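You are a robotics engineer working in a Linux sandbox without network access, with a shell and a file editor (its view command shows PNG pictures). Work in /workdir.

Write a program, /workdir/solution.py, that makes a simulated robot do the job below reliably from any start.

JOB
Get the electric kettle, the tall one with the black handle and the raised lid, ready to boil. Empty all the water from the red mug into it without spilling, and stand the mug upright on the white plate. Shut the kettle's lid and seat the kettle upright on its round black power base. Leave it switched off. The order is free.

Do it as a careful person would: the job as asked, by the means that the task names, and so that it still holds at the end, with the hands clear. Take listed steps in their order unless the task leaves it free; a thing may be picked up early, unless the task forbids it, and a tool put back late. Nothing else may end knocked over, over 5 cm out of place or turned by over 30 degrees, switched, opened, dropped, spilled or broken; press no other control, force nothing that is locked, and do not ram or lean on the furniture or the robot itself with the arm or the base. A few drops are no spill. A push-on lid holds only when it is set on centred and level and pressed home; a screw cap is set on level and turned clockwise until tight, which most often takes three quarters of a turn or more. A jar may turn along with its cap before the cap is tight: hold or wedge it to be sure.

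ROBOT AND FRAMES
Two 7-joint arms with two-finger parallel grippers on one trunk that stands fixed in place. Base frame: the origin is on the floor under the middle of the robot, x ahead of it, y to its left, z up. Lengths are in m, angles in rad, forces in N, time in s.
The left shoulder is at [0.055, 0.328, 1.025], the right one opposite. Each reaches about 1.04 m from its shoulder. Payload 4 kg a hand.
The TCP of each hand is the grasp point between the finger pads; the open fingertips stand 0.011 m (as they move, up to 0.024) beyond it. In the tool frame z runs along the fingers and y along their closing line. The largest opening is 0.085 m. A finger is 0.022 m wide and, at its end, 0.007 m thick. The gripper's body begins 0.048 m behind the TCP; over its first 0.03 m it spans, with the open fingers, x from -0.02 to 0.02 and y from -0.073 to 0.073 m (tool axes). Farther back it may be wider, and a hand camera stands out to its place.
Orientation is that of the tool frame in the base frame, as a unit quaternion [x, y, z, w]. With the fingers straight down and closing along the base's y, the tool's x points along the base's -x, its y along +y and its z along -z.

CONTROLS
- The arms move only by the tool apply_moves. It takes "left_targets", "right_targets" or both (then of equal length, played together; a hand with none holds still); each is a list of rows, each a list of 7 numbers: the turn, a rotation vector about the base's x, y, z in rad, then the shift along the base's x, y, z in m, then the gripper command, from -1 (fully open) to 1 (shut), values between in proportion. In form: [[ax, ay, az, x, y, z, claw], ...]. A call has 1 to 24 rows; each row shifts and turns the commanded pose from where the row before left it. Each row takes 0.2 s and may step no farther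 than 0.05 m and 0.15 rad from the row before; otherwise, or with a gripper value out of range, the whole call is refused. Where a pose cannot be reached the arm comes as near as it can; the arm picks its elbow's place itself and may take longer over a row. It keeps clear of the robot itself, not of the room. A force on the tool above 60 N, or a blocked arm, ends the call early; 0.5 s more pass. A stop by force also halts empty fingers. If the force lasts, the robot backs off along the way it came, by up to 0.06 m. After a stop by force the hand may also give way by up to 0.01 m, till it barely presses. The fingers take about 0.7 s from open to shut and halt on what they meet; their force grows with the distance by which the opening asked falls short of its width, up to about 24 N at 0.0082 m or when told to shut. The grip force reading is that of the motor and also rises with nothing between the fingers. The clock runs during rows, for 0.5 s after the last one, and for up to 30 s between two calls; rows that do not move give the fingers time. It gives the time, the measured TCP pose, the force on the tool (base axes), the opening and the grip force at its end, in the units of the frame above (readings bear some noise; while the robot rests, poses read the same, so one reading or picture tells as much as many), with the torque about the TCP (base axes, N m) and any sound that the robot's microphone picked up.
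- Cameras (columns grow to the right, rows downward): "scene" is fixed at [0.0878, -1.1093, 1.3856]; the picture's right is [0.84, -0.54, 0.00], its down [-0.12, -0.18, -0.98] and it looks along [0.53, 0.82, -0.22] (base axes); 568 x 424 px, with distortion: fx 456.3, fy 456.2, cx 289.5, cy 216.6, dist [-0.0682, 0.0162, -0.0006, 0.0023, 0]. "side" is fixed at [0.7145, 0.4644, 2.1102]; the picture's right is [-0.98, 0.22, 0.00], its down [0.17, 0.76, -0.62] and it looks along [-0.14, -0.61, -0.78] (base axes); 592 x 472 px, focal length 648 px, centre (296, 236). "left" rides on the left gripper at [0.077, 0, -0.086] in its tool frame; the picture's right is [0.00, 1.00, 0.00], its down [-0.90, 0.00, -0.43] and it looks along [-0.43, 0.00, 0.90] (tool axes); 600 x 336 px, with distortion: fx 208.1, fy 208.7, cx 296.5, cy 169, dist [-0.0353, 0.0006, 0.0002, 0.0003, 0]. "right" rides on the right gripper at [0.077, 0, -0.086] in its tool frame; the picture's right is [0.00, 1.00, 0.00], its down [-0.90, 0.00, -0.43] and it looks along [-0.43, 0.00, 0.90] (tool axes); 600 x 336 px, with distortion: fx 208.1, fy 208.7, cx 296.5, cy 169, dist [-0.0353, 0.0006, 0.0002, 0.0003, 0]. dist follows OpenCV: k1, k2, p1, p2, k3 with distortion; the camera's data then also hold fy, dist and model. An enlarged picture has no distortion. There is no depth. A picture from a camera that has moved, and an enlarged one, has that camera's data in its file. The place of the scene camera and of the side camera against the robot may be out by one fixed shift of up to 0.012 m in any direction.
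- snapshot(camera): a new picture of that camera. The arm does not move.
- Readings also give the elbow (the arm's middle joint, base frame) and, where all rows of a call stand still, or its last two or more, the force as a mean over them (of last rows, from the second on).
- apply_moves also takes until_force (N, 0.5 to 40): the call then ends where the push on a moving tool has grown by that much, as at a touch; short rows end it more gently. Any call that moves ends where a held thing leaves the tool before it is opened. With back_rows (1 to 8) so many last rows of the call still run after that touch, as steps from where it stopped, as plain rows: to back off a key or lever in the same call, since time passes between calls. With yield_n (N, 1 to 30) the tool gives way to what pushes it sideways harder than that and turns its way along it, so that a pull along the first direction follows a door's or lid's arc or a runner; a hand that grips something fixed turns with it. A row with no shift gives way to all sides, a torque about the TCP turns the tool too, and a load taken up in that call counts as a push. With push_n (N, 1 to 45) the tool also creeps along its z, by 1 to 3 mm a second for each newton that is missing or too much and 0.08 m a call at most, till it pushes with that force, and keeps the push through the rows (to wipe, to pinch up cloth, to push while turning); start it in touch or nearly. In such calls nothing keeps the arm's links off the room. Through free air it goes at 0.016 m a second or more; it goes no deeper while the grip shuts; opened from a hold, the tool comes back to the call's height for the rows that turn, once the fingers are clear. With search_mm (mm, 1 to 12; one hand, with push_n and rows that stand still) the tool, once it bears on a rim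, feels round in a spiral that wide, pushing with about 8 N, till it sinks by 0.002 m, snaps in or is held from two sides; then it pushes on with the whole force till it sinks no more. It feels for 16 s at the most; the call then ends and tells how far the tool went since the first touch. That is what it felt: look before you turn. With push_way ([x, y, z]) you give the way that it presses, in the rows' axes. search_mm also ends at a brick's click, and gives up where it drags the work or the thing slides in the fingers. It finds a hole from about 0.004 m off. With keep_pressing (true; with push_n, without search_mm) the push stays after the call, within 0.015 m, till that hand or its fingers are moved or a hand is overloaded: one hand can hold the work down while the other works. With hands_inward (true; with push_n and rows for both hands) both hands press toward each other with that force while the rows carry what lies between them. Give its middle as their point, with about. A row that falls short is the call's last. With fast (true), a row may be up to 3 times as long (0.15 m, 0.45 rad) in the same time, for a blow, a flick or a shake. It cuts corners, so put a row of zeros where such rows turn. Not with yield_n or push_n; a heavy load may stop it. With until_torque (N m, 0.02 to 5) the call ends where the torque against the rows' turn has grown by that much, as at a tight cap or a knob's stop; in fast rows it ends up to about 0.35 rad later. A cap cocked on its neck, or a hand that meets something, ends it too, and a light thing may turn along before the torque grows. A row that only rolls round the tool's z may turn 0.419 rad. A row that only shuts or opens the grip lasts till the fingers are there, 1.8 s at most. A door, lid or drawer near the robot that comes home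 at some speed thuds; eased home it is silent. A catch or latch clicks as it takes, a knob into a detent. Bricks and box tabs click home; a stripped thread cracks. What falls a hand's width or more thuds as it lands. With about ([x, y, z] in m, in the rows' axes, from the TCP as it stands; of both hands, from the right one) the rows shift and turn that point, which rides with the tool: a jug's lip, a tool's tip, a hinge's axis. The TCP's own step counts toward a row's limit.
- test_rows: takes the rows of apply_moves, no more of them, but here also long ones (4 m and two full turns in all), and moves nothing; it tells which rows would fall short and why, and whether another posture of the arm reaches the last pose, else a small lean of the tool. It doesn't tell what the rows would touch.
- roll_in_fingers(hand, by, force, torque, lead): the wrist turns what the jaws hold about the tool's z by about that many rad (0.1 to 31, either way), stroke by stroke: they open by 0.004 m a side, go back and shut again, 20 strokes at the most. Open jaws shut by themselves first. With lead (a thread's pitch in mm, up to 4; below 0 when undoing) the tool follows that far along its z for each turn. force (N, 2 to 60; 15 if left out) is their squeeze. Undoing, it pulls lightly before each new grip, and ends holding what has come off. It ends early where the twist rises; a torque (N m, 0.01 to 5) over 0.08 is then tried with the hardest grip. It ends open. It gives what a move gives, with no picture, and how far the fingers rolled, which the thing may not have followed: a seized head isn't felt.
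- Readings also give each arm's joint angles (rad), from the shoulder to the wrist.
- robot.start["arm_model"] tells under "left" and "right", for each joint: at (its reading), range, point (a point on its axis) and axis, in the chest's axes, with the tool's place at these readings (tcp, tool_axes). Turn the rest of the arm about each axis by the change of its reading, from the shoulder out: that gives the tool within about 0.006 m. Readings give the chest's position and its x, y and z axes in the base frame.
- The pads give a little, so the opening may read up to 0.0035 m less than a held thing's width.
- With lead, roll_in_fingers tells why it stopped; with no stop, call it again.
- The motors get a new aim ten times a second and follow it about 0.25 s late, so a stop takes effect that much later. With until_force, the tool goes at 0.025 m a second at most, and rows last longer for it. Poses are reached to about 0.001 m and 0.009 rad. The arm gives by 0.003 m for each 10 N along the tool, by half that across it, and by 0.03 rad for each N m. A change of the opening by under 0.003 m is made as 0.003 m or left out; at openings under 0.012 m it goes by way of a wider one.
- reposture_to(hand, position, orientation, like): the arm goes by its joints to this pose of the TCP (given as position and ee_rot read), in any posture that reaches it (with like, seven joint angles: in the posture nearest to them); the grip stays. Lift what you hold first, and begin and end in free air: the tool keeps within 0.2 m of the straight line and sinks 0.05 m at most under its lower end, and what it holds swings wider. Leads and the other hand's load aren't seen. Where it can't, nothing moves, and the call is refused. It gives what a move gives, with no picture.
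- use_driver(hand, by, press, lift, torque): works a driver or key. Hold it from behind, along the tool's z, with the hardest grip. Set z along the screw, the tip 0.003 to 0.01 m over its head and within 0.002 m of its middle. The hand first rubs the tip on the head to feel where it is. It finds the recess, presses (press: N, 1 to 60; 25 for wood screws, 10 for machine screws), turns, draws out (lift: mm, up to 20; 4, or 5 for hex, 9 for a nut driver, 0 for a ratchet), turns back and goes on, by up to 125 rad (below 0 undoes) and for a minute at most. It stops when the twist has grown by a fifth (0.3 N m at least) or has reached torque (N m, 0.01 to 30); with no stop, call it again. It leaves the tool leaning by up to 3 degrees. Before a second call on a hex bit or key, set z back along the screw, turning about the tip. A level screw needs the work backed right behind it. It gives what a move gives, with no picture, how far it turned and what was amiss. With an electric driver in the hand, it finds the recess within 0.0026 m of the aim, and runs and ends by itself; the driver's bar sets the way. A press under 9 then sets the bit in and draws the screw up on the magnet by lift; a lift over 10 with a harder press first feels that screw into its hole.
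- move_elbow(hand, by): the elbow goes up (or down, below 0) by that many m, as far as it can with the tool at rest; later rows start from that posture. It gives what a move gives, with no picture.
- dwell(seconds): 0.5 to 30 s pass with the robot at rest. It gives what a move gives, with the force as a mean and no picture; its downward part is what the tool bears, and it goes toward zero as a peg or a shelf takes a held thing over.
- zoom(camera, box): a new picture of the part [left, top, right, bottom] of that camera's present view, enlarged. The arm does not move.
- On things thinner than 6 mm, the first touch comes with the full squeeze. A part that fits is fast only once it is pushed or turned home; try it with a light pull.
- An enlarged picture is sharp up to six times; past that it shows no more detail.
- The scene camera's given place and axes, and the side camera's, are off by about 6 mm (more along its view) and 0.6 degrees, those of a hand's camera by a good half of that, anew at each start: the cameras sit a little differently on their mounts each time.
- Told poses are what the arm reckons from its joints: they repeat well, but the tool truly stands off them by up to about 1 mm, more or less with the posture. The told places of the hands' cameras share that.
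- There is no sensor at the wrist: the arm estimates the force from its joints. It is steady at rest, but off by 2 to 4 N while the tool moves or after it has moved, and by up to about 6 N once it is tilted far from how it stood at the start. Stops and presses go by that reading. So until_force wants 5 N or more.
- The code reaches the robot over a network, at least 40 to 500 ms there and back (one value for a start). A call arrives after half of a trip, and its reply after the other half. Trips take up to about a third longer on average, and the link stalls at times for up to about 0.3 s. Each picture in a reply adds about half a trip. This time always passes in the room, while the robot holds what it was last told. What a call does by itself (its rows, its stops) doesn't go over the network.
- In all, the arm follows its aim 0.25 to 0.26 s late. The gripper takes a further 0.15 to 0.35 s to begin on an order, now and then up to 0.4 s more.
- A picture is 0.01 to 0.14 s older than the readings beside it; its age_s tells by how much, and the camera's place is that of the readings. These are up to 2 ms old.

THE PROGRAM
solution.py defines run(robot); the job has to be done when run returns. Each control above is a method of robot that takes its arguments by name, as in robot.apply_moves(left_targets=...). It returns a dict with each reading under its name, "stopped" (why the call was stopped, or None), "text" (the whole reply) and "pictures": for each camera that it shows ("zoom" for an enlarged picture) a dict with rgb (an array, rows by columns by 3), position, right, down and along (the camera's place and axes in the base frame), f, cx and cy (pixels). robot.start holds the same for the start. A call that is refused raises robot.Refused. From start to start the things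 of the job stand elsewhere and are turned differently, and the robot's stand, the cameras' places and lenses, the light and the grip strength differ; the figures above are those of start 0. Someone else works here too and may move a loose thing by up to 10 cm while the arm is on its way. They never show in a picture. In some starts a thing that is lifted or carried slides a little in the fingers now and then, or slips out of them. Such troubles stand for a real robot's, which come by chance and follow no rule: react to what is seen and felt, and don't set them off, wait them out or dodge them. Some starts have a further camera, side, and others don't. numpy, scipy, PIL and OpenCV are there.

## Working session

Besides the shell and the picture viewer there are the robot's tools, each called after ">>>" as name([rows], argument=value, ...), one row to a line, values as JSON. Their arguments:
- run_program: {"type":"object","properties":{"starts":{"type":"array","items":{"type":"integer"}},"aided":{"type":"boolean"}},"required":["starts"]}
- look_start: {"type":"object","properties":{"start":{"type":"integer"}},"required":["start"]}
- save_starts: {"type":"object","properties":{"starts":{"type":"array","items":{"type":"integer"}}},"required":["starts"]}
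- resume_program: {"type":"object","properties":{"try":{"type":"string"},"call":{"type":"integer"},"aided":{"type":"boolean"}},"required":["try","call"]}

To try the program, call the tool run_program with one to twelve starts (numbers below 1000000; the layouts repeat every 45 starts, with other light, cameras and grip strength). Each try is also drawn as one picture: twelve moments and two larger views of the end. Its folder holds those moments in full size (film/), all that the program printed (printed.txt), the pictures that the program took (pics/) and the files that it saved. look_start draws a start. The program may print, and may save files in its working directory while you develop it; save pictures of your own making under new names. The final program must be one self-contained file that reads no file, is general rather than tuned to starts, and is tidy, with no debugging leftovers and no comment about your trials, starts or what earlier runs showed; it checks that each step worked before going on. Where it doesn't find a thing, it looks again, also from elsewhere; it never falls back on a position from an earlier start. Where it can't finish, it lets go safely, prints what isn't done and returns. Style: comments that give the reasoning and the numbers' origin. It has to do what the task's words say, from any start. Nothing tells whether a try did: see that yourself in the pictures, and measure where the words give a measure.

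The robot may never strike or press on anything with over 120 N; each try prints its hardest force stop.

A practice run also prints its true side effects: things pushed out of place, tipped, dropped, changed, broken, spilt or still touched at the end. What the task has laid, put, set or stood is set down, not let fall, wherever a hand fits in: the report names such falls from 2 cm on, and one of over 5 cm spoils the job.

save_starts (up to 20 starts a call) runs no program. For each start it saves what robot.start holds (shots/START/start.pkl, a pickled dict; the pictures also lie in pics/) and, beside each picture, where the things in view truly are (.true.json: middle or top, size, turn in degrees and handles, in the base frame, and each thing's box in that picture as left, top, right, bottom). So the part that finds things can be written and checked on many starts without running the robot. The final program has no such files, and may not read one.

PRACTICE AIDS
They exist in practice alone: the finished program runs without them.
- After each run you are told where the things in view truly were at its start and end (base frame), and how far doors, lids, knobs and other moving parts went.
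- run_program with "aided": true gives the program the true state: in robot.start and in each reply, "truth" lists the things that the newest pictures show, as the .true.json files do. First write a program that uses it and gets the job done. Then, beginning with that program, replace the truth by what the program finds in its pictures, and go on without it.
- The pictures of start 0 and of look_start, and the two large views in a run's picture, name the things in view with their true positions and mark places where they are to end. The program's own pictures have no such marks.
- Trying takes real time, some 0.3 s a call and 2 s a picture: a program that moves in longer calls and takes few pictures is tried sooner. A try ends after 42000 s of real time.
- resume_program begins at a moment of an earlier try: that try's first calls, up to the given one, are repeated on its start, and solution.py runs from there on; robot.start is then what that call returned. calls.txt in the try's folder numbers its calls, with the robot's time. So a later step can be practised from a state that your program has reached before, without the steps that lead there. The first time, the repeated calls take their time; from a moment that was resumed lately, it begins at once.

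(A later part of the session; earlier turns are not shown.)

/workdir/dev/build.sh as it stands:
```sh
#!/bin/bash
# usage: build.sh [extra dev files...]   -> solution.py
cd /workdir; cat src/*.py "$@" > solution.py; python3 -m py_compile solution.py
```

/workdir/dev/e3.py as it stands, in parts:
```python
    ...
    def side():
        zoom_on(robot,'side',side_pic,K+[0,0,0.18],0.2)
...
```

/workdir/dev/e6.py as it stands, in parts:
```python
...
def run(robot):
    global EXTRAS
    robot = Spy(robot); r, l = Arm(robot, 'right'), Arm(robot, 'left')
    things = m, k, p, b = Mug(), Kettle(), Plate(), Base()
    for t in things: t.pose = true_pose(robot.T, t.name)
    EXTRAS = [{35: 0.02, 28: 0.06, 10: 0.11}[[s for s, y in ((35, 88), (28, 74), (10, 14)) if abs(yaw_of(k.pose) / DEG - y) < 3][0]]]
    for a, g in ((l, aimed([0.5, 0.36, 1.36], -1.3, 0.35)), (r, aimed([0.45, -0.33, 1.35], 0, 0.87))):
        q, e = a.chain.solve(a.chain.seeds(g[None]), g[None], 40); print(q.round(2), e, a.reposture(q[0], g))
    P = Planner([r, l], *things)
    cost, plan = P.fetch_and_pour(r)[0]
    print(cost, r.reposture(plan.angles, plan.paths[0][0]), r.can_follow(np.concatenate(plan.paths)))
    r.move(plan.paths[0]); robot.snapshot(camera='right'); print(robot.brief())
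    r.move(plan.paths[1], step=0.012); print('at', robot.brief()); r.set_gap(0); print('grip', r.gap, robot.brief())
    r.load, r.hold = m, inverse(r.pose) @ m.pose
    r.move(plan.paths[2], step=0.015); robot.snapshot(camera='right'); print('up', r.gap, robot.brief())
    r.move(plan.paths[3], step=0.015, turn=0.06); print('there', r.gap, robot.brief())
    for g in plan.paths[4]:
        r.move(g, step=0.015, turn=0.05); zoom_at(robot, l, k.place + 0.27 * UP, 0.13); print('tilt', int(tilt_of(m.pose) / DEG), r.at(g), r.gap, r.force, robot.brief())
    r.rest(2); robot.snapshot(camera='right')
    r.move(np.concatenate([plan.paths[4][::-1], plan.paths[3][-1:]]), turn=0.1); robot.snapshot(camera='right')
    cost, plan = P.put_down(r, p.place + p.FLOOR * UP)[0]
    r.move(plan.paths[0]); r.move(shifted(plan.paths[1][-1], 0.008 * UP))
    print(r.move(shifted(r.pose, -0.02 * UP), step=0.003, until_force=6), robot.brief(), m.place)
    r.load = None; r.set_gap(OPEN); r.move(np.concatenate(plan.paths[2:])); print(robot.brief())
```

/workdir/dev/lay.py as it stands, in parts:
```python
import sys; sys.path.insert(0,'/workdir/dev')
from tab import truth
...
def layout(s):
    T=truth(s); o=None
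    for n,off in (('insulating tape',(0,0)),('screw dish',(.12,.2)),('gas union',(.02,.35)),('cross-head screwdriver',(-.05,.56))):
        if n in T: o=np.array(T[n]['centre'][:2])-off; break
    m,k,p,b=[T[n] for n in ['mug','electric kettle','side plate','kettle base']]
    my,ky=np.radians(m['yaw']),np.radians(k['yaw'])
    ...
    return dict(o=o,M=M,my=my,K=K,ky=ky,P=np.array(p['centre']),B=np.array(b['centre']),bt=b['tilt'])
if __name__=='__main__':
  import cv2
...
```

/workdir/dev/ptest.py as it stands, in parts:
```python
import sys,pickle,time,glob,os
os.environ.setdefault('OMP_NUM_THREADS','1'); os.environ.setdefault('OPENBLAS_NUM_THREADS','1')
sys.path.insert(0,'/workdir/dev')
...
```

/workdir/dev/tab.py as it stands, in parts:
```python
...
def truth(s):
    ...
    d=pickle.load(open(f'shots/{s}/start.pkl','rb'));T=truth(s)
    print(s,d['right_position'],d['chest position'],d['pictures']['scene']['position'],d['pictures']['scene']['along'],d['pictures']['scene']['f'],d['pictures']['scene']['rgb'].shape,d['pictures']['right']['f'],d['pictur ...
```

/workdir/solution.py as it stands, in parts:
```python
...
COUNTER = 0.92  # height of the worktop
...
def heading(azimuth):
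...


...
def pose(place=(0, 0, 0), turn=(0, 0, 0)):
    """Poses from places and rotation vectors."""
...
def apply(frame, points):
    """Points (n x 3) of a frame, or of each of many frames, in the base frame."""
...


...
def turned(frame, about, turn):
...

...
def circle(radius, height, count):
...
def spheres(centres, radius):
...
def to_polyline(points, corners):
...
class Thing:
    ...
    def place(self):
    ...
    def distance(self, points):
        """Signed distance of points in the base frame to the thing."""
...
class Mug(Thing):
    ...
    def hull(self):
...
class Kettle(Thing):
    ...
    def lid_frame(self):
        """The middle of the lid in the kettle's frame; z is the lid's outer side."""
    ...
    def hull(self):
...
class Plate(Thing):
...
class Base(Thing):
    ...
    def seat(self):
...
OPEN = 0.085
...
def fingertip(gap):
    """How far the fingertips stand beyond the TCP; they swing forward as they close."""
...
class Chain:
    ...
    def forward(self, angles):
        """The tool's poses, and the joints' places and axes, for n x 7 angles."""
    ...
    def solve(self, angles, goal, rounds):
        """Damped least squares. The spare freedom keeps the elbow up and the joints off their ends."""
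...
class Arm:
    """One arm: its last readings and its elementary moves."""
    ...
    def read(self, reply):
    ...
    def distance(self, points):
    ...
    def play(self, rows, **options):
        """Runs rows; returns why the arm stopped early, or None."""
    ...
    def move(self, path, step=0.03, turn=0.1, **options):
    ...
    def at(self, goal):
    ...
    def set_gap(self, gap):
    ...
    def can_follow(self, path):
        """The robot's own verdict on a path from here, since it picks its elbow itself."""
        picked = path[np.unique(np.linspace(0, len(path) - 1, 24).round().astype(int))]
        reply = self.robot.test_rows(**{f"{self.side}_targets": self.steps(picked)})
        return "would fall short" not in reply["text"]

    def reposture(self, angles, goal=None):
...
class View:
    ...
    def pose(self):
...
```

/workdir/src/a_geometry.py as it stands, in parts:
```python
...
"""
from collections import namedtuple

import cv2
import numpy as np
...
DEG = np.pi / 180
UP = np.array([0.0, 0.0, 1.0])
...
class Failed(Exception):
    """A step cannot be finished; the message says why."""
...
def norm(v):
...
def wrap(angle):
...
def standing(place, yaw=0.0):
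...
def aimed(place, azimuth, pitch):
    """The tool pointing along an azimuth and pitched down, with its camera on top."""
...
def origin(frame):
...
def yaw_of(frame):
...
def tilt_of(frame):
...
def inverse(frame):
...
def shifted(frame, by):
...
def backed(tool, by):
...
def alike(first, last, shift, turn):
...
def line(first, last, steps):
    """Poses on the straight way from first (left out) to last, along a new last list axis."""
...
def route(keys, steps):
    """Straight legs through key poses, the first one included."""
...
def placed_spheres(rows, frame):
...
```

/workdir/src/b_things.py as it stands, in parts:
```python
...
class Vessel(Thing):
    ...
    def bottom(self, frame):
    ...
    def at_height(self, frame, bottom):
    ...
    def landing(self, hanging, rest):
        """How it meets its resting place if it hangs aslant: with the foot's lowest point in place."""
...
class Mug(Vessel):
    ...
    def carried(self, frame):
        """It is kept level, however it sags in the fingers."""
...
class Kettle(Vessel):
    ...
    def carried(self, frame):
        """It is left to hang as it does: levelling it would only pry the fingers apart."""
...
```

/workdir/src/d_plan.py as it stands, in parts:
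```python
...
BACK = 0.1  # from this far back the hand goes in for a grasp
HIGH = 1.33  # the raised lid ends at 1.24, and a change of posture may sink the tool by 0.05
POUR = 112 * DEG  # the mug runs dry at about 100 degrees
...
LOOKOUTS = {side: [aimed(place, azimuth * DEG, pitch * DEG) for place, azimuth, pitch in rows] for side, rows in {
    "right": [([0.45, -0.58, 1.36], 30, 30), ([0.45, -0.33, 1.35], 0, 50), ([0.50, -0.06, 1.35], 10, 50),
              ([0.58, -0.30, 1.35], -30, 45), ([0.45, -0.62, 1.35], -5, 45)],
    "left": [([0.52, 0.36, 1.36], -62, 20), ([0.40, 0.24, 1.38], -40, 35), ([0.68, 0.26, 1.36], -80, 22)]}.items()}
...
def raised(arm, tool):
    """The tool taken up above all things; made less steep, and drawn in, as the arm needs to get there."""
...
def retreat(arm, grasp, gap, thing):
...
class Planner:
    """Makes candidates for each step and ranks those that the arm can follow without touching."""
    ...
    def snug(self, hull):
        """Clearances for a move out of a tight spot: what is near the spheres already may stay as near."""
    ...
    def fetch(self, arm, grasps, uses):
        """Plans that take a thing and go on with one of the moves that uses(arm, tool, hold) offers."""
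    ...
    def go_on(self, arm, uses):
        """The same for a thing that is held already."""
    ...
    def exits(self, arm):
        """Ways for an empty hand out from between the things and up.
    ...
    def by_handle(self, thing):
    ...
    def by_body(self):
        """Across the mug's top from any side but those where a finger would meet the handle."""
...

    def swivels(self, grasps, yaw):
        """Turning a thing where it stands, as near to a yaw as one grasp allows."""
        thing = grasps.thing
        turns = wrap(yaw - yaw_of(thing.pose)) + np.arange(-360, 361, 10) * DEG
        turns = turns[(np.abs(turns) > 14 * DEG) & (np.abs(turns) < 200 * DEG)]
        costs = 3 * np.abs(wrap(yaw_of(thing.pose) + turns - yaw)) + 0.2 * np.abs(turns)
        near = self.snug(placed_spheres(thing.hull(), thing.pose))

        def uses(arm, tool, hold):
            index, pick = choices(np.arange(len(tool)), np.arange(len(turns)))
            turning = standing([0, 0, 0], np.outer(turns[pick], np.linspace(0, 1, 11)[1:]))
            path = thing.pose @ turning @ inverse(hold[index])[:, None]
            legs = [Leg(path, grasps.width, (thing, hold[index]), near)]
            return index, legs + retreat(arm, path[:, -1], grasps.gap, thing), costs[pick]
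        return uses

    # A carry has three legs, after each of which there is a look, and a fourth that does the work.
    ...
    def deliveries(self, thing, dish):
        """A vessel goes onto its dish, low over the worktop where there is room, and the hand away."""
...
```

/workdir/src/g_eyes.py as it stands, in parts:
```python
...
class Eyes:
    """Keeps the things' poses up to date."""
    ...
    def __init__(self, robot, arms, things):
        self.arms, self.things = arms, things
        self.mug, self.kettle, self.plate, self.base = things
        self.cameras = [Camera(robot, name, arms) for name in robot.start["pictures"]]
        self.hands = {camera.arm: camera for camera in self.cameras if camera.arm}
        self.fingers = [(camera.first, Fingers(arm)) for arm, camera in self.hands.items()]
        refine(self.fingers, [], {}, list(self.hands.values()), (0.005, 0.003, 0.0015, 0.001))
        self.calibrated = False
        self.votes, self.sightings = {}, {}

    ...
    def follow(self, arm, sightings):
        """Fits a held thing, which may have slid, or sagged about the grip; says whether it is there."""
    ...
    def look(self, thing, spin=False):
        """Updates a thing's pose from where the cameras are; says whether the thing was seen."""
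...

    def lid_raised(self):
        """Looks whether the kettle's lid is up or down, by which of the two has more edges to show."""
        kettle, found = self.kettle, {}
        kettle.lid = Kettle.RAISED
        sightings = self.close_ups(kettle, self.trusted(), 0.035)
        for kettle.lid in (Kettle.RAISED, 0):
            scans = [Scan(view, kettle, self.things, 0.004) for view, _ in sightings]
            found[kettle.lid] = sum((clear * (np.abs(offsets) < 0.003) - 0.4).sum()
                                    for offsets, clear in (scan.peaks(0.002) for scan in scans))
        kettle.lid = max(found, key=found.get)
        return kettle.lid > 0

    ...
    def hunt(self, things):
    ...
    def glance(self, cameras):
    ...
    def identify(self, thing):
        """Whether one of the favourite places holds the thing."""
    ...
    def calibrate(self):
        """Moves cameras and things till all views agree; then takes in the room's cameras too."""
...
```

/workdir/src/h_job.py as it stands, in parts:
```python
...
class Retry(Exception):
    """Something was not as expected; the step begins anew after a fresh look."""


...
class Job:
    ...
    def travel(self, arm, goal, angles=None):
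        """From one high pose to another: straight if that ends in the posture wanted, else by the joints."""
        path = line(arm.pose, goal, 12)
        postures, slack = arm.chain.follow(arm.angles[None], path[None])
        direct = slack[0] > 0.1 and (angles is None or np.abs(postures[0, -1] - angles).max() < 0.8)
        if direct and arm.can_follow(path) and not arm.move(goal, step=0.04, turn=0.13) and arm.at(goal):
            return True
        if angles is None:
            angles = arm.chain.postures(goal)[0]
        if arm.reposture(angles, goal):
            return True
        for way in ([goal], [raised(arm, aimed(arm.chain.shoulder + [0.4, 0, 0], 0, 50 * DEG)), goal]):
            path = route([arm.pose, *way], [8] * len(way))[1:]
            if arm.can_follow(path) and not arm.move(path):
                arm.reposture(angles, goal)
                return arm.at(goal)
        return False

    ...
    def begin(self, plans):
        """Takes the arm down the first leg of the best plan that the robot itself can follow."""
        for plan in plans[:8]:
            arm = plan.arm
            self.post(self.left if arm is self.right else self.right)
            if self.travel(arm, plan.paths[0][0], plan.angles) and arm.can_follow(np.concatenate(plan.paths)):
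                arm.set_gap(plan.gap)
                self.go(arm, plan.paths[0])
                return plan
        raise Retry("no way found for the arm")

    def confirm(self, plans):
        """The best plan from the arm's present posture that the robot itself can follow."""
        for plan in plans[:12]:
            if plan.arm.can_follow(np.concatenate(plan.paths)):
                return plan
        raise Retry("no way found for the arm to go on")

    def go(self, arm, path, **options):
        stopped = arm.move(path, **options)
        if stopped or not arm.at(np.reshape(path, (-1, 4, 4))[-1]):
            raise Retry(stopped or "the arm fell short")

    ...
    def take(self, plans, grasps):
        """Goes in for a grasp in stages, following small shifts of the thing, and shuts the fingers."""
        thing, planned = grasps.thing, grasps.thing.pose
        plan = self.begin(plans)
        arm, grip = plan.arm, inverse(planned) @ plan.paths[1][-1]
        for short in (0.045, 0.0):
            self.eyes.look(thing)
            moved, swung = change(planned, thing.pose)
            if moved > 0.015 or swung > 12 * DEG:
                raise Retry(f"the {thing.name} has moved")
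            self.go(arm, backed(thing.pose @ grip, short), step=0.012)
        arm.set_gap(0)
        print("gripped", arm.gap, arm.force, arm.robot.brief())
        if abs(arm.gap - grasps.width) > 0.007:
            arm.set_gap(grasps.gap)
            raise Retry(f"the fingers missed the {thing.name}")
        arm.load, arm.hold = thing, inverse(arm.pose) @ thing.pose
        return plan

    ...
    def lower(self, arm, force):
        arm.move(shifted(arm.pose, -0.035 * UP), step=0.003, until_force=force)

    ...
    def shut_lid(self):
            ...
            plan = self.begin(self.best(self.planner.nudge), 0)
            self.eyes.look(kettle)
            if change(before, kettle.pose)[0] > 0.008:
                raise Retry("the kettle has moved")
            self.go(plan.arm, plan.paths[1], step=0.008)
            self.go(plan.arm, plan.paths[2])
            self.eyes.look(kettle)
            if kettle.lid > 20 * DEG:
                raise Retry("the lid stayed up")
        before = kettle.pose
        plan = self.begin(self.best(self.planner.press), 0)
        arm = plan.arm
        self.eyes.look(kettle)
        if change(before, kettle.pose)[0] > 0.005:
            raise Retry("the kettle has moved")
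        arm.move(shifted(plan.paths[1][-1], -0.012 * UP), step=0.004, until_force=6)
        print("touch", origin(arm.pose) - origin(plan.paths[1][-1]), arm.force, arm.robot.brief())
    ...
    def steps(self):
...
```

```bash
cd /workdir; cat > src/h_handling.py <<'E'


# ---------------------------------------------------------------- handling things

class Retry(Exception):
    """Something was not as expected; the step begins anew after a fresh look."""


# Two rounds of looking: for each stop, the lookouts that the hands go to.
ROUNDS = [[{"right": 0, "left": 0}, {"right": 1}, {"right": 2, "left": 0}],
          [{"right": 3, "left": 1}, {"right": 4, "left": 2}, {"right": 1, "left": 0}]]
EASY = 1.5  # a plan that costs less is not worth turning anything for


class Handling:
    """Moves that check themselves: getting about, taking, carrying and setting down."""

    def __init__(self, robot):
        self.arms = self.right, self.left = Arm(robot, "right"), Arm(robot, "left")
        self.things = self.mug, self.kettle, self.plate, self.base = Mug(), Kettle(), Plate(), Base()
        self.planner = Planner(self.arms, self.things)
        self.eyes = Eyes(robot, self.arms, self.things)
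        self.missing = list(self.things)
        self.grip = self.gap = None  # the tool in the frame of the thing last taken, and the opening before
        self.trail = []  # the tool's poses since then

    # Looking

    def find(self):
        """Looks for the missing things from one lookout after another."""
        for stops in ROUNDS:
            self.eyes.hunt(self.missing)
            for stop in stops:
                arms = [arm for arm in self.arms[::-1] if arm.side in stop]
                for arm in arms:
                    if not arm.load:
                        self.post(arm, stop[arm.side])
                self.eyes.glance([self.eyes.hands[arm] for arm in arms])
            if len(self.missing) == len(self.things):
                self.eyes.calibrate()
            self.missing = [thing for thing in self.missing if not self.eyes.identify(thing)]
            if not self.missing:
                return
        raise Failed(f"the {self.missing[0].name} was not found")

    def see(self, *things, spin=False):
        for thing in things:
            if not self.eyes.look(thing, spin):
                self.missing.append(thing)
                raise Retry(f"the {thing.name} is not to be seen")

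    def check_unmoved(self, planned, shift):
        for thing, before in planned.items():
            if not alike(before, thing.pose, shift, 12 * DEG):
                raise Retry(f"the {thing.name} has moved")

    def watch(self, arm):
        """Sees how the load hangs; if need be the other hand looks from elsewhere."""
        seen = self.eyes.look(arm.load)
        other = self.other(arm)
        for number in (1, 2):
            seen = seen or self.post(other, number) and self.eyes.look(arm.load)
        self.post(other)
        if not seen:
            raise Retry(f"the {arm.load.name} is not seen in the hand")

    # Getting about

    def other(self, arm):
        return self.left if arm is self.right else self.right

    def travel(self, arm, goal, angles=None):
        """From one high pose to another: straight if that ends in the posture wanted, else by the joints."""
        path = line(arm.pose, goal, 12)
        postures, slack = arm.chain.follow(arm.angles[None], path[None])
        direct = slack[0] > 0.1 and (angles is None or np.abs(postures[0, -1] - angles).max() < 0.8)
        if direct and arm.can_follow(path) and not arm.move(goal, step=0.04, turn=0.13) and arm.at(goal):
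            return True
        if angles is None:
            angles = arm.chain.postures(goal)[0]
        if arm.reposture(angles, goal):
            return True
        for way in ([goal], [raised(arm, aimed(arm.chain.shoulder + [0.4, 0, 0], 0, 50 * DEG)), goal]):
            path = route([arm.pose, *way], [8] * len(way))[1:]
            if arm.can_follow(path) and not arm.move(path):
                arm.reposture(angles, goal)
                return arm.at(goal)
        return False

    def post(self, arm, number=0):
        goal = LOOKOUTS[arm.side][number]
        return arm.at(goal) or self.travel(arm, goal)

    def go(self, arm, path, **options):
        """Moves along a path. A load bends the arm a little, so the end need only be near."""
        stopped = arm.move(path, **options)
        if stopped or not alike(arm.pose, np.reshape(path, (-1, 4, 4))[-1], 0.025 if arm.load else 0.008, 0.15):
            raise Retry(stopped or "the arm fell short")

    def begin(self, plans):
        """Takes the arm down the first leg of the best plan that the robot itself can follow."""
        planned = {thing: thing.pose for thing in (self.mug, self.kettle)}
        for plan in plans[:8]:
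            arm = plan.arm
            self.post(self.other(arm))
            if self.travel(arm, plan.paths[0][0], plan.angles) and arm.can_follow(np.concatenate(plan.paths)):
                arm.set_gap(plan.gap)
                for thing in planned:
                    self.eyes.look(thing)
                self.check_unmoved(planned, 0.012)
                self.go(arm, plan.paths[0])
                return plan
        raise Retry("no way found for the arm")

    def confirmed(self, plans):
        """The best plan from the arm's present posture that the robot itself can follow."""
        return next((plan for plan in plans[:12] if plan.arm.can_follow(np.concatenate(plan.paths))), None)

    def withdraw(self, arm):
        """Takes an empty hand out from between the things and up."""
        if origin(arm.pose)[2] < HIGH - 0.02:
            plan = self.confirmed(self.planner.exits(arm))
            clear = plan.paths[0][-1] if plan else backed(arm.pose, BACK)
            arm.move(clear, step=0.012)
            arm.move(raised(arm, clear))

    # Taking and setting down

    def take(self, plans, grasps):
        """Goes in for a grasp in stages, following small shifts of the thing, and shuts the fingers."""
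        thing, planned = grasps.thing, grasps.thing.pose
        plan = self.begin(plans)
        arm, self.grip, self.gap = plan.arm, inverse(planned) @ plan.paths[1][-1], grasps.gap
        for short, options in ((0.045, {"step": 0.012}), (0, {"step": 0.005, "until_force": 9})):
            self.see(thing, spin=short > 0)
            self.check_unmoved({thing: planned}, 0.015)
            self.go(arm, backed(thing.pose @ self.grip, short), **options)
        arm.set_gap(0)
        if abs(arm.gap - grasps.width) > 0.007:
            arm.set_gap(grasps.gap)
            raise Retry(f"the fingers missed the {thing.name}")
        arm.load, arm.hold, self.trail = thing, inverse(arm.pose) @ thing.pose, []
        return plan

    def carry(self, arm, frames, step=0.015, turn=0.06):
        """Takes the load through these poses, and looks at it."""
        self.go(arm, frames @ inverse(arm.hold), step=step, turn=turn)
        self.watch(arm)

    def lift(self, arm):
        """Raises the load a little at a time, since it sags as it takes its weight, till it hangs free."""
        thing = arm.load
        floor = thing.bottom(thing.pose)
        for _ in range(5):
            self.carry(arm, thing.at_height(thing.carried(thing.pose), floor + thing.RISE), step=0.005)
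            if thing.bottom(thing.pose) > floor + thing.RISE / 2 and alike(thing.pose, thing.carried(thing.pose), 1, 0.07):
                return
        raise Retry(f"the {thing.name} does not hang free")

    def convey(self, arm, uses, target):
        """Takes the load through the first three legs of a carry; gives its poses for the fourth."""
        plan = self.confirmed(self.planner.go_on(arm, uses))
        if not plan:
            self.put_back(arm)
            raise Retry("no way found to carry it on")
        load, hold, aim = arm.load, arm.hold, target.pose
        for path in plan.paths[:3]:
            self.trail.append(arm.pose)
            self.carry(arm, path @ hold)
            if target is self.base and norm((load.place - target.place)[:2]) < 0.17:
                self.eyes.peek(target)  # the kettle hides most of it
            else:
                self.see(target)
            self.check_unmoved({target: aim}, 0.01)
            if not alike(hold, arm.hold, 0.012, 8 * DEG):
                raise Retry(f"the {load.name} has slid in the fingers")
        return target.pose @ inverse(aim) @ plan.paths[3] @ hold

    def set_down(self, arm, seat):
        """Lands the load's lowest point, lets the load tip level about it, and opens once it stands."""
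        thing = arm.load
        rest = seat @ standing([0, 0, 0], yaw_of(thing.pose))
        self.carry(arm, shifted(thing.landing(thing.carried(thing.pose), rest), 0.012 * UP), step=0.006)
        landed = thing.landing(thing.pose, rest) @ inverse(arm.hold)
        level = shifted(landed, origin(rest @ inverse(arm.hold)) - origin(landed))
        # The arm springs back by up to 1 mm for each N that it is relieved of.
        path = [shifted(landed, 0.005 * UP), landed, level, shifted(level, -0.03 * UP)]
        if not arm.move(path, step=0.004, until_force=thing.WEIGHT + 6):
            raise Retry(f"the {thing.name} met nothing to stand on")
        self.release(arm)

    def release(self, arm):
        """Opens, centres the fingers on what they held, so that they do not hook it, and goes away."""
        thing, arm.load = arm.load, None
        arm.set_gap(self.gap)
        if self.eyes.look(thing) and alike(arm.pose, thing.pose @ self.grip, 0.04, 0.6):
            arm.move(thing.pose @ self.grip, step=0.005, turn=0.05, until_force=8)
        self.withdraw(arm)

    def put_back(self, arm):
        """Takes the load back the way it came, sets it down there and lets go."""
        if self.trail:
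            arm.move(shifted(np.array(self.trail[::-1]), 0.01 * UP), step=0.015, turn=0.06)
        arm.move(shifted(arm.pose, -0.1 * UP), step=0.004, until_force=arm.load.WEIGHT + 6)
        self.release(arm)

    def recover(self):
        """Brings the hands into a state from which a step can begin."""
        for arm in self.arms:
            if arm.load and arm.gap < 0.004 and not self.eyes.look(arm.load):
                self.missing.append(arm.load)
                arm.load = None
            if not arm.load:
                self.withdraw(arm)

    # Turning vessels to where the arm can work with them

    def grasps_to_turn(self, thing):
        return self.planner.by_body() if thing is self.mug else self.planner.by_handle(thing)

    def swivel_plans(self, thing, yaw):
        """Plans for either arm that turn a thing on the spot a good deal nearer to a yaw."""
        grasps = self.grasps_to_turn(thing)
        uses = self.planner.swivels(grasps, yaw)
        return sorted((plan for arm in self.arms for plan in self.planner.fetch(arm, grasps, uses)),
                      key=lambda plan: plan.cost) if uses else []

    def swivel(self, thing, plans):
        before = thing.pose
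        plan = self.take(plans, self.grasps_to_turn(thing))
        arm = plan.arm
        arm.move(thing.pose @ inverse(before) @ plan.paths[2] @ arm.hold @ inverse(arm.hold), step=0.012, turn=0.07)
        self.release(arm)
        self.see(thing)

    def cost_if_turned(self, planning, yaws):
        before = {thing: thing.pose for thing in yaws}
        for thing, yaw in yaws.items():
            thing.pose = thing.pose @ standing([0, 0, 0], yaw - yaw_of(thing.pose))
        plans = planning()
        for thing, frame in before.items():
            thing.pose = frame
        return plans[0].cost if plans else np.inf

    def arranged(self, planning, aims):
        """The plans for a step, after turning vessels toward some of their aims if that is worth it."""
        for _ in range(5):
            plans = planning()
            least, chosen = plans[0].cost if plans else np.inf, None
            if least < EASY:
                break
            options = [[None] + [(thing, yaw, found) for yaw in np.array(yaws) * DEG
                                 for found in [self.swivel_plans(thing, yaw)] if found] for thing, yaws in aims.items()]
            mixes = [[turn for turn in mix if turn] for mix in product(*options)][1:]
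            efforts = [sum(1 + found[0].cost / 2 for _, _, found in mix) for mix in mixes]
            for effort, mix in sorted(zip(efforts, mixes), key=lambda pair: pair[0]):
                if effort < least - 0.3:
                    cost = effort + self.cost_if_turned(planning, {thing: yaw for thing, yaw, _ in mix})
                    least, chosen = min((least, chosen), (cost, mix), key=lambda pair: pair[0])
            if not chosen:
                break
            thing, _, found = chosen[0]
            self.swivel(thing, found)
        else:
            plans = planning()
        return plans

    def pick_up(self, thing, uses, aims):
        """Has the right hand hold a vessel in a way that lets it go on; it may do so already."""
        if self.right.load is not thing:
            self.see(*self.things)
            grasps = self.planner.by_handle(thing)
            self.take(self.arranged(lambda: self.planner.fetch(self.right, grasps, uses), aims), grasps)
            self.lift(self.right)
E
git rm -q src/h_job.py 2>/dev/null; rm -f src/h_job.py
cat > src/i_job.py <<'E'


# ---------------------------------------------------------------- the job

class Job(Handling):
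    """The four steps. Each can be begun anew at any point, and ends with a check of its result."""

    def empty_mug(self):
        arm, mug = self.right, self.mug
        # With its handle at these yaws the mug suits the right hand, and the raised lid is out of the way.
        self.pick_up(mug, self.planner.pours, {self.kettle: [110, 60, 160, -30], mug: [-50, 180]})
        upright = None
        tilting = self.convey(arm, self.planner.pours, self.kettle)
        upright = mug.carried(mug.pose)
        try:
            # The mug may sag further as it tips, so each stretch is aimed anew.
            for stretch in (tilting[:4], tilting[4:], tilting[-1:]):
                self.carry(arm, stretch, turn=0.04)
            arm.rest(1.5)
            if tilt_of(mug.pose) < POUR - 8 * DEG:
                raise Retry("the mug was not tipped far enough")
        finally:
            done = tilting[tilt_of(tilting) < tilt_of(mug.pose)]
            arm.move(np.concatenate([done[::-1], upright[None]]) @ inverse(arm.hold), step=0.02, turn=0.09)

    def stands_on(self, thing, dish, offset, tilt):
        self.see(thing)
        self.eyes.peek(dish)
        on_seat = inverse(dish.seat()) @ thing.pose
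        return norm(origin(on_seat)[:2]) < offset and tilt_of(on_seat) < tilt

    def mug_placed(self):
        return self.stands_on(self.mug, self.plate, 0.03, 9 * DEG)

    def kettle_seated(self):
        return self.stands_on(self.kettle, self.base, 0.008, 9 * DEG)

    def deliver(self, thing, dish, aims, done):
        if self.right.load or not done():
            uses = self.planner.deliveries(thing, dish)
            self.pick_up(thing, uses, {thing: aims})
            self.convey(self.right, uses, dish)
            self.set_down(self.right, dish.seat())
            if not done():
                raise Retry(f"the {thing.name} does not stand well on the {dish.name}")

    def place_mug(self):
        self.deliver(self.mug, self.plate, [-50, 180], self.mug_placed)

    def seat_kettle(self):
        self.deliver(self.kettle, self.base, [110, 80, -50], self.kettle_seated)

    def reach_lid(self, moves):
        """Brings shut fingers to the start of a move at the lid; gives the arm and the legs that remain."""
        def planning():
            plans = moves(self.right)
            if not plans or plans[0].cost > EASY:
                plans = sorted(plans + moves(self.left), key=lambda plan: plan.cost)
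            return plans

        plans = self.arranged(planning, {self.kettle: [110, 180, -90]})
        planned = self.kettle.pose
        plan = self.begin(plans)
        self.see(self.kettle)
        self.check_unmoved({self.kettle: planned}, 0.012)
        return plan.arm, [shifted(path, self.kettle.place - origin(planned)) for path in plan.paths[1:]]

    def shut_lid(self):
        self.see(self.kettle, self.mug)
        if self.eyes.lid_raised():
            arm, (push, away) = self.reach_lid(self.planner.nudges)
            self.go(arm, push, step=0.008)
            self.go(arm, away)
            if self.eyes.lid_raised():
                raise Retry("the lid stayed up")
        arm, (down, away) = self.reach_lid(self.planner.presses)
        arm.heard, strokes = "", 0
        touched = arm.move([down[0], shifted(down[-1], -0.012 * UP)], step=0.004, until_force=6)
        # Each stroke adds about 4 N. The stiffest catch takes 40 N; one that is home already stays silent.
        while touched and "click" not in arm.heard and arm.force[2] < 45 and strokes < 14:
            arm.play([[0, 0, 0, 0, 0, -0.004, arm.claw]])
            strokes += 1
        latched = "click" in arm.heard or arm.force[2] >= 45
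        arm.move(shifted(arm.pose, (0.01 + 0.004 * strokes) * UP), step=0.01)
        arm.move(away)
        if not latched or self.eyes.lid_raised():
            raise Retry("the lid did not latch")

    def attempt(self, step):
        for _ in range(12):
            try:
                if self.missing:
                    self.find()
                return step()
            except Retry as trouble:
                reason = str(trouble)
                self.recover()
        raise Failed(reason)

    def work(self, open_steps):
        """Does the steps, striking each from the list; then sees that all still holds with the hands clear."""
        for arm in self.arms:
            arm.move(raised(arm, arm.pose), step=0.04)
        while open_steps:
            self.attempt(open_steps[0])
            del open_steps[0]
        for step in (self.place_mug, self.seat_kettle):
            open_steps.append(step)
            self.post(self.right)
            self.attempt(step)
            open_steps.clear()


def run(robot):
    job = Job(robot)
    open_steps = [job.empty_mug, job.place_mug, job.shut_lid, job.seat_kettle]
    try:
        job.work(open_steps)
        print("Done: mug emptied and on the plate, lid shut, kettle on its base.")
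    except (Failed, robot.Refused) as reason:
        print(f"Not done: {', '.join(step.__name__.replace('_', ' ') for step in open_steps)} ({reason}).")
        for arm in job.arms:
            if arm.load:
                job.put_back(arm)
E
python3 - <<'E'
p='/workdir/src/a_geometry.py'; s=open(p).read()
s=s.replace("from collections import namedtuple\n","from collections import namedtuple\nfrom itertools import product\n"); open(p,'w').write(s)
p='/workdir/src/d_plan.py'; s=open(p).read()
a=s.index('    def swivels('); b=s.index('        def uses(arm, tool, hold):',a)
s=s[:a]+'''    def swivels(self, grasps, yaw):
        """Turning a thing where it stands, as near to a yaw as one grasp allows; None if it is there."""
        thing = grasps.thing
        wanted = wrap(yaw - yaw_of(thing.pose))
        turns = wanted + np.arange(-360, 361, 10) * DEG
        turns = turns[(np.abs(wrap(turns - wanted)) < abs(wanted) - 15 * DEG) & (np.abs(turns) < 200 * DEG)]
        costs = 3 * np.abs(wrap(turns - wanted)) + 0.2 * np.abs(turns)
        near = self.snug(placed_spheres(thing.hull(), thing.pose))

'''+s[b:]
s=s.replace('''            return index, legs + retreat(arm, path[:, -1], grasps.gap, thing), costs[pick]
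        return uses
''','''            return index, legs + retreat(arm, path[:, -1], grasps.gap, thing), costs[pick]
        return uses if len(turns) else None
''')
open(p,'w').write(s)
p='/workdir/src/h_handling.py'; s=open(p).read()
s=s.replace("plan.paths[2] @ arm.hold @ inverse(arm.hold), step","plan.paths[2], step"); open(p,'w').write(s)
p='/workdir/src/i_job.py'; s=open(p).read()
s=s.replace("        upright = None\n",""); open(p,'w').write(s)
p='/workdir/src/g_eyes.py'; s=open(p).read()
s=s.replace('''        self.calibrated = False
''','')
s=s.replace('''    def lid_raised(self):''','''    def peek(self, thing):
        """A look at a thing that is mostly hidden: its old pose is the better one unless it has clearly moved."""
        before = thing.pose
        if self.look(thing) and norm(thing.place - origin(before)) < 0.006:
            thing.pose = before

    def lid_raised(self):''')
open(p,'w').write(s)
E
dev/build.sh; wc -l solution.py
```

```text
1715 solution.py
```

```bash
cd /workdir; cat > dev/mock.py <<'E'
import sys,pickle,time,glob,os,traceback
os.environ.setdefault('OMP_NUM_THREADS','1'); os.environ.setdefault('OPENBLAS_NUM_THREADS','1')
sys.path.insert(0,'/workdir/dev')
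exec(compile(''.join(open(f).read() for f in sorted(glob.glob('/workdir/src/*.py'))),'/workdir/solution.py','exec'))
from lay import layout
np.set_printoptions(precision=3,suppress=True,linewidth=170)
class Refused(Exception): pass
class Mock:
    Refused=Refused
    def __init__(s,n,seed=0,jit=0,move=False):
        s.start=pickle.load(open(f'/workdir/shots/{n}/start.pkl','rb')); s.rng=np.random.default_rng(seed*100+n); L=layout(n)
        s.T=m,k,p,b=Mug(),Kettle(),Plate(),Base(); s.m,s.k,s.p,s.b=s.T
        m.pose=standing(L['M'],L['my']+(s.rng.uniform(-3.2,3.2) if jit else 0)); k.pose=standing(L['K'],L['ky']+(s.rng.uniform(-3.2,3.2) if jit else 0)); p.pose=standing([*L['P'][:2],.92]); b.pose=standing([*L['B'][:2],.92])
        if jit:
            while s.clash(m) or s.clash(k): m.pose=standing(L['M'],s.rng.uniform(-3.2,3.2)); k.pose=standing(L['K'],s.rng.uniform(-3.2,3.2))
        s.A={x:Arm(s,x) for x in('right','left')}; s.t=0; s.log=[]; s.held={}; s.press=0; s.latched=False; s.poured=0; s.hits={}; s.move=move; s.calls=0; s.rep=0; s.L=L
    def clash(s,t,room=.004):
        h=placed_spheres(t.hull(),t.pose) if t.HANDLE is not None else spheres(t.place+circle(t.RADIUS-.005,.01,24),.005)
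        return any((o.distance(h[:,:3])-h[:,3]).min()<room for o in s.T if o is not t)
    def reply(s,text='',stopped=None):
        r=dict(text=text,stopped=stopped,time=s.t); s.calls+=1
        for x,a in s.A.items():
            r.update({x+'_position':origin(a.pose),x+'_ee_rot':Rotation.from_matrix(a.pose[:3,:3]).as_quat(),x+'_joint angles':a.angles,x+'_ft_force':[0,0,s.press],x+'_finger_gap':a.gap})
        return r
    def floor(s,t):
        for d in (s.p,s.b):
            if norm((t.place-d.place)[:2])<d.RADIUS-.02: return origin(d.seat())[2]
        return COUNTER
    def check(s,x):
        a=s.A[x]; h=a.hull(); ld=s.held.get(x)
        for t in s.T:
            if ld and ld[0] is t: continue
            d=(t.distance(h[:,:3])-h[:,3]).min()
            if d<-.002 and not (t is s.k and a.gap<.002): s.hit('hand-'+t.name,d)
            if ld:
                g=placed_spheres(ld[0].hull(),ld[0].pose); d=(t.distance(g[:,:3])-g[:,3]).min()
                if d<-.001 and not (t in(s.p,s.b) and s.floor(ld[0])>COUNTER): s.hit(ld[0].name+'-'+t.name,d)
    def hit(s,w,d): w=w+'@'+s.stage; s.hits[w]=min(s.hits.get(w,0),round(d*1000))
    def disturb(s):
        t=s.T[s.rng.integers(4)]
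        if any(h[0] is t for h in s.held.values()) or (t is s.p and s.floor(s.m)>COUNTER) or (t is s.b and s.floor(s.k)>COUNTER): return
        old=t.pose; o=s.L['o']
        for _ in range(50):
            t.pose=shifted(old,s.rng.uniform(.04,.1)*heading(s.rng.uniform(0,6.3)))
            if not s.clash(t,.01) and o[0]-.15+t.RADIUS*.8<t.place[0]<o[0]+.44-t.RADIUS and s.floor(t)==(COUNTER if t.HANDLE is not None else s.floor(t)) and all((t.distance(a.hull()[:,:3])-a.hull()[:,3]).min()>.05 for a in s.A.values()):
                s.move=False; s.log.append('MOVED '+t.name); return
        t.pose=old
    def apply_moves(s,until_force=None,**k):
        (key,rows),=k.items(); x=key.split('_')[0]; a=s.A[x]; cmd=a.pose; text=''; s.t+=.7; assert 1<=len(rows)<=24
        if s.move and s.t>25 and s.rng.random()<.06: s.disturb()
        for r in rows:
            r=np.array(r); assert norm(r[:3])<=.15 and norm(r[3:6])<=.05,r
            s.t+=max(.2,norm(r[3:6])/.025 if until_force else 0); new=shifted(turned(cmd,origin(cmd),r[:3]),r[3:6]); gap=(1-r[6])/2*OPEN
            tip=apply(new,np.array([[0,0,fingertip(0)]]))[0]
            if a.gap<.002 and s.k.lid>.5 and s.k.distance(tip)<.004 and tip[2]>1.15: s.k.lid=3*DEG
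            knob=apply(s.k.pose@s.k.lid_frame(),Kettle.KNOB[None])[0]
            if a.gap<.002 and s.k.lid<.5 and norm((tip-knob)[:2])<.015 and tip[2]<knob[2]+.004 and r[5]<0:
                if until_force: return s.reply('','force')
                s.press+=4
                if s.press>20 and not s.latched: s.latched=True; text+='\nheard: click'; s.k.lid=0
                continue
            if r[5]>0: s.press=0
            cmd=new; q,e=a.chain.solve(a.angles[None],cmd,8); a.angles=q[0]; a.pose=cmd if e[0]<.004 else a.chain.forward(q)[0][0]
            if x not in s.held and gap<a.gap-.003 and gap<.001:
                for t in (s.m,s.k):
                    if to_polyline(apply(inverse(t.pose),origin(a.pose)[None]),t.HANDLE)[0]<.014: s.held[x]=[t,inverse(a.pose)@t.pose,s.rng.uniform(3,20 if t is s.m else 10)*DEG,0]; a.gap=t.WIDTH
                if x not in s.held and norm((origin(a.pose)-s.m.place)[:2])<.01 and a.pose[2,3]<1.02: s.held[x]=[s.m,inverse(a.pose)@s.m.pose,0,0]; a.gap=.078
            if x in s.held and gap>a.gap:
                t=s.held.pop(x)[0]; fall=t.bottom(t.pose)-s.floor(t)
                if fall>.004 or tilt_of(t.pose)>.1: s.log.append('FALL %s %.3f %.0f'%(t.name,fall,tilt_of(t.pose)/DEG))
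                t.pose=standing([*t.place[:2],s.floor(t)],yaw_of(t.pose))
            if x not in s.held: a.gap=gap
            else:
                H=s.held[x]; t=H[0]
                def at(sag):
                    f=a.pose@H[1]; return turned(f,origin(a.pose),-sag*f[:3,1])
                while H[3]<H[2] and t.bottom(at(H[3]+.005))>s.floor(t): H[3]+=.005
                while H[3]>0 and t.bottom(at(H[3]))<s.floor(t) and t.bottom(at(H[3]-.005))>t.bottom(at(H[3])): H[3]-=.005
                t.pose=at(H[3])
                if t is s.m:
                    lip=apply(t.pose,circle(.039,.095,36)); lip=lip[lip[:,2].argmin()]; over=norm((lip-s.k.place)[:2])
                    if tilt_of(t.pose)>max(s.poured,25*DEG):
                        s.poured=tilt_of(t.pose)
                        if over>.035: s.log.append('SPILL %.3f %.0f'%(over,s.poured/DEG))
                if t.bottom(t.pose)<s.floor(t)-.002:
                    if until_force: return s.reply('','force')
                    s.hit('floor',t.bottom(t.pose)-s.floor(t))
            s.check(x)
        return s.reply(text)
    def dwell(s,seconds): s.t+=seconds; return s.reply()
    def test_rows(s,**k):
        (key,rows),=k.items(); a=s.A[key.split('_')[0]]; cmd=a.pose; P=[]; assert len(rows)<=24
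        for r in rows: cmd=shifted(turned(cmd,origin(cmd),r[:3]),r[3:6]); P.append(cmd)
        q=a.angles[None]
        for g in P:
            q,e=a.chain.solve(q,g,12)
            if e[0]>.004: return s.reply('would fall short')
        return s.reply()
    def reposture_to(s,hand,position,orientation,like):
        a=s.A[hand]; g=pose(position,Rotation.from_quat(orientation).as_rotvec()); q,e=a.chain.solve(np.array(like)[None],g,30); s.t+=8; s.rep+=1
        if e[0]>.004: raise Refused()
        a.angles,a.pose=q[0],g; return s.reply()
class Eyes:
    def __init__(s,robot,arms,things): s.r,s.arms,s.things=robot,arms,things; s.hands={a:a for a in arms}
    def hunt(s,t): pass
    def glance(s,c): s.r.t+=3
    def calibrate(s): s.r.t+=8
    def identify(s,t): return s.look(t)
    def peek(s,t): s.look(t)
    def look(s,t,spin=False):
        T=s.r.T[s.things.index(t)]; t.pose=shifted(T.pose,s.r.rng.normal(size=3)*[.0007,.0007,0]); s.r.t+=1.5
        for a in s.arms:
            if a.load is t: a.hold=inverse(a.pose)@t.pose
        return True
    def lid_raised(s): s.things[1].lid=Kettle.RAISED if s.r.k.lid>.5 else 0; return s.things[1].lid>0
def wrapped(cls,name,r):
    f=getattr(cls,name)
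    def g(s,*a,**k):
        old=R.stage; R.stage=name
        if name=='swivel': y=yaw_of(a[0].pose)
        try:
            out=f(s,*a,**k)
            if name=='swivel': R.log.append('%s:%s %d>%d'%(a[1][0].arm.side[0],a[0].name[:3],y/DEG,yaw_of(a[0].pose)/DEG))
            if name=='arranged': R.log.append('c%.1f'%out[0].cost if out else 'c-')
            return out
        finally: R.stage=old
    setattr(cls,name,g)
for n in ('swivel','arranged','take','lift','convey','set_down','release','withdraw','travel','empty_mug','shut_lid','put_back'): wrapped(Job,n,None)
_init=Retry.__init__
Retry.__init__=lambda s,m:(R.log.append('RETRY(%s)'%m),_init(s,m))[1]
if __name__=='__main__':
  seed=int(sys.argv[2]) if len(sys.argv)>2 else 0
  for n in eval(sys.argv[1]):
    R=Mock(n,seed,jit=seed>0,move=seed>1); R.stage=''; t0=time.time(); my,ky=yaw_of(R.m.pose)/DEG,yaw_of(R.k.pose)/DEG
    import io,contextlib; o=io.StringIO()
    try:
        with contextlib.redirect_stdout(o): run(R)
    except Exception: traceback.print_exc()
    ok=R.latched and R.poured>100*DEG and norm((R.m.place-R.p.place)[:2])<.03 and norm((R.k.place-R.b.place)[:2])<.008
    print('%2d %s m%d k%d t%.0f+%.0f rep%d'%(n,'ok ' if ok else 'BAD',my,ky,R.t,time.time()-t0,R.rep),' '.join(R.log),R.hits or '','' if ok else o.getvalue().strip(),flush=True)
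E
cat > dev/mk.sh <<'E'
#!/bin/bash
cd /workdir; dev/build.sh
(timeout 560 python3 dev/mock.py "$1[::2]" $2 > v/o1.txt 2>&1 & timeout 560 python3 dev/mock.py "$1[1::2]" $2 > v/o2.txt 2>&1; wait); cat v/o1.txt v/o2.txt | cut -c1-${3:-420}
E
chmod +x dev/mk.sh; dev/mk.sh "range(4)"
```

```text
Traceback (most recent call last):
  File "/workdir/dev/mock.py", line 137, in <module>
    with contextlib.redirect_stdout(o): run(R)
                                        ~~~^^^
  File "/workdir/solution.py", line 1709, in run
    job.work(open_steps)
    ~~~~~~~~^^^^^^^^^^^^
  File "/workdir/solution.py", line 1696, in work
    self.attempt(open_steps[0])
    ~~~~~~~~~~~~^^^^^^^^^^^^^^^
  File "/workdir/solution.py", line 1685, in attempt
    return step()
  File "/workdir/dev/mock.py", line 122, in g
    out=f(s,*a,**k)
  File "/workdir/solution.py", line 1662, in shut_lid
    arm, (push, away) = self.reach_lid(self.planner.nudges)
                        ~~~~~~~~~~~~~~^^^^^^^^^^^^^^^^^^^^^
  File "/workdir/solution.py", line 1654, in reach_lid
    plan = self.begin(plans)
  File "/workdir/solution.py", line 1429, in begin
    self.go(arm, plan.paths[0])
    ~~~~~~~^^^^^^^^^^^^^^^^^^^^
  File "/workdir/solution.py", line 1414, in go
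    stopped = arm.move(path, **options)
  File "/workdir/solution.py", line 563, in move
    return self.play(self.rows(path, step, turn), **options)
           ~~~~~~~~~^^^^^^^^^^^^^^^^^^^^^^^^^^^^^^^^^^^^^^^^
  File "/workdir/solution.py", line 557, in play
    reply = self.read(self.robot.apply_moves(**targets, **options))
                      ~~~~~~~~~~~~~~~~~~~~~~^^^^^^^^^^^^^^^^^^^^^^
  File "/workdir/dev/mock.py", line 55, in apply_moves
    if a.gap<.002 and s.k.lid>.5 and s.k.distance(tip)<.004 and tip[2]>1.15: s.k.lid=3*DEG
                                     ~~~~~~~~~~~~^^^^^
  File "/workdir/solution.py", line 235, in distance
    return self.solid((points - self.place) @ self.pose[:3, :3])
           ~~~~~~~~~~^^^^^^^^^^^^^^^^^^^^^^^^^^^^^^^^^^^^^^^^^^^
  File "/workdir/solution.py", line 317, in solid
    return np.minimum.reduce([
           ~~~~~~~~~~~~~~~~~^^
ValueError: setting an array element with a sequence. The requested array has an inhomogeneous shape after 1 dimensions. The detected shape was (6,) + inhomogeneous part.
 0 BAD m126 k-170 t227+24 rep3 r:mug 126>-49 c2.2 FALL mug -0.005 9 c0.3 {'hand-mug@release': -2} 
Traceback (most recent call last):
  File "/workdir/dev/mock.py", line 137, in <module>
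    with contextlib.redirect_stdout(o): run(R)
                                        ~~~^^^
  File "/workdir/solution.py", line 1709, in run
    job.work(open_steps)
    ~~~~~~~~^^^^^^^^^^^^
  File "/workdir/solution.py", line 1696, in work
    self.attempt(open_steps[0])
    ~~~~~~~~~~~~^^^^^^^^^^^^^^^
  File "/workdir/solution.py", line 1685, in attempt
    return step()
  File "/workdir/dev/mock.py", line 122, in g
    out=f(s,*a,**k)
  File "/workdir/solution.py", line 1662, in shut_lid
    arm, (push, away) = self.reach_lid(self.planner.nudges)
                        ~~~~~~~~~~~~~~^^^^^^^^^^^^^^^^^^^^^
  File "/workdir/solution.py", line 1654, in reach_lid
    plan = self.begin(plans)
  File "/workdir/solution.py", line 1429, in begin
    self.go(arm, plan.paths[0])
    ~~~~~~~^^^^^^^^^^^^^^^^^^^^
  File "/workdir/solution.py", line 1414, in go
    stopped = arm.move(path, **options)
  File "/workdir/solution.py", line 563, in move
    return self.play(self.rows(path, step, turn), **options)
           ~~~~~~~~~^^^^^^^^^^^^^^^^^^^^^^^^^^^^^^^^^^^^^^^^
  File "/workdir/solution.py", line 557, in play
    reply = self.read(self.robot.apply_moves(**targets, **options))
                      ~~~~~~~~~~~~~~~~~~~~~~^^^^^^^^^^^^^^^^^^^^^^
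  File "/workdir/dev/mock.py", line 55, in apply_moves
    if a.gap<.002 and s.k.lid>.5 and s.k.distance(tip)<.004 and tip[2]>1.15: s.k.lid=3*DEG
                                     ~~~~~~~~~~~~^^^^^
  File "/workdir/solution.py", line 235, in distance
    return self.solid((points - self.place) @ self.pose[:3, :3])
           ~~~~~~~~~~^^^^^^^^^^^^^^^^^^^^^^^^^^^^^^^^^^^^^^^^^^^
  File "/workdir/solution.py", line 317, in solid
    return np.minimum.reduce([
           ~~~~~~~~~~~~~~~~~^^
ValueError: setting an array element with a sequence. The requested array has an inhomogeneous shape after 1 dimensions. The detected shape was (6,) + inhomogeneous part.
 2 BAD m-28 k153 t177+3 rep1 c1.5 FALL mug -0.002 12 c0.4 {'hand-mug@release': -3} 
Traceback (most recent call last):
  File "/workdir/dev/mock.py", line 137, in <module>
    with contextlib.redirect_stdout(o): run(R)
                                        ~~~^^^
  File "/workdir/solution.py", line 1709, in run
    job.work(open_steps)
    ~~~~~~~~^^^^^^^^^^^^
  File "/workdir/solution.py", line 1696, in work
    self.attempt(open_steps[0])
    ~~~~~~~~~~~~^^^^^^^^^^^^^^^
  File "/workdir/solution.py", line 1685, in attempt
    return step()
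  File "/workdir/dev/mock.py", line 122, in g
    out=f(s,*a,**k)
  File "/workdir/solution.py", line 1662, in shut_lid
    arm, (push, away) = self.reach_lid(self.planner.nudges)
                        ~~~~~~~~~~~~~~^^^^^^^^^^^^^^^^^^^^^
  File "/workdir/solution.py", line 1654, in reach_lid
    plan = self.begin(plans)
  File "/workdir/solution.py", line 1429, in begin
    self.go(arm, plan.paths[0])
    ~~~~~~~^^^^^^^^^^^^^^^^^^^^
  File "/workdir/solution.py", line 1414, in go
    stopped = arm.move(path, **options)
  File "/workdir/solution.py", line 563, in move
    return self.play(self.rows(path, step, turn), **options)
           ~~~~~~~~~^^^^^^^^^^^^^^^^^^^^^^^^^^^^^^^^^^^^^^^^
  File "/workdir/solution.py", line 557, in play
    reply = self.read(self.robot.apply_moves(**targets, **options))
                      ~~~~~~~~~~~~~~~~~~~~~~^^^^^^^^^^^^^^^^^^^^^^
  File "/workdir/dev/mock.py", line 55, in apply_moves
    if a.gap<.002 and s.k.lid>.5 and s.k.distance(tip)<.004 and tip[2]>1.15: s.k.lid=3*DEG
                                     ~~~~~~~~~~~~^^^^^
  File "/workdir/solution.py", line 235, in distance
    return self.solid((points - self.place) @ self.pose[:3, :3])
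           ~~~~~~~~~~^^^^^^^^^^^^^^^^^^^^^^^^^^^^^^^^^^^^^^^^^^^
  File "/workdir/solution.py", line 317, in solid
    return np.minimum.reduce([
           ~~~~~~~~~~~~~~~~~^^
ValueError: setting an array element with a sequence. The requested array has an inhomogeneous shape after 1 dimensions. The detected shape was (6,) + inhomogeneous part.
 1 BAD m-165 k-167 t216+25 rep2 r:mug -165>-50 c2.8 c0.3  
Traceback (most recent call last):
  File "/workdir/dev/mock.py", line 137, in <module>
    with contextlib.redirect_stdout(o): run(R)
                                        ~~~^^^
  File "/workdir/solution.py", line 1709, in run
    job.work(open_steps)
    ~~~~~~~~^^^^^^^^^^^^
  File "/workdir/solution.py", line 1696, in work
    self.attempt(open_steps[0])
    ~~~~~~~~~~~~^^^^^^^^^^^^^^^
  File "/workdir/solution.py", line 1685, in attempt
    return step()
  File "/workdir/dev/mock.py", line 122, in g
    out=f(s,*a,**k)
  File "/workdir/solution.py", line 1662, in shut_lid
    arm, (push, away) = self.reach_lid(self.planner.nudges)
                        ~~~~~~~~~~~~~~^^^^^^^^^^^^^^^^^^^^^
  File "/workdir/solution.py", line 1654, in reach_lid
    plan = self.begin(plans)
  File "/workdir/solution.py", line 1429, in begin
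    self.go(arm, plan.paths[0])
    ~~~~~~~^^^^^^^^^^^^^^^^^^^^
  File "/workdir/solution.py", line 1414, in go
    stopped = arm.move(path, **options)
  File "/workdir/solution.py", line 563, in move
    return self.play(self.rows(path, step, turn), **options)
           ~~~~~~~~~^^^^^^^^^^^^^^^^^^^^^^^^^^^^^^^^^^^^^^^^
  File "/workdir/solution.py", line 557, in play
    reply = self.read(self.robot.apply_moves(**targets, **options))
                      ~~~~~~~~~~~~~~~~~~~~~~^^^^^^^^^^^^^^^^^^^^^^
  File "/workdir/dev/mock.py", line 55, in apply_moves
    if a.gap<.002 and s.k.lid>.5 and s.k.distance(tip)<.004 and tip[2]>1.15: s.k.lid=3*DEG
                                     ~~~~~~~~~~~~^^^^^
  File "/workdir/solution.py", line 235, in distance
    return self.solid((points - self.place) @ self.pose[:3, :3])
           ~~~~~~~~~~^^^^^^^^^^^^^^^^^^^^^^^^^^^^^^^^^^^^^^^^^^^
  File "/workdir/solution.py", line 317, in solid
    return np.minimum.reduce([
           ~~~~~~~~~~~~~~~~~^^
ValueError: setting an array element with a sequence. The requested array has an inhomogeneous shape after 1 dimensions. The detected shape was (6,) + inhomogeneous part.
 3 BAD m-19 k162 t187+10 rep2 c2.5 FALL mug -0.003 16 c0.3 {'hand-mug@release': -7} 
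```

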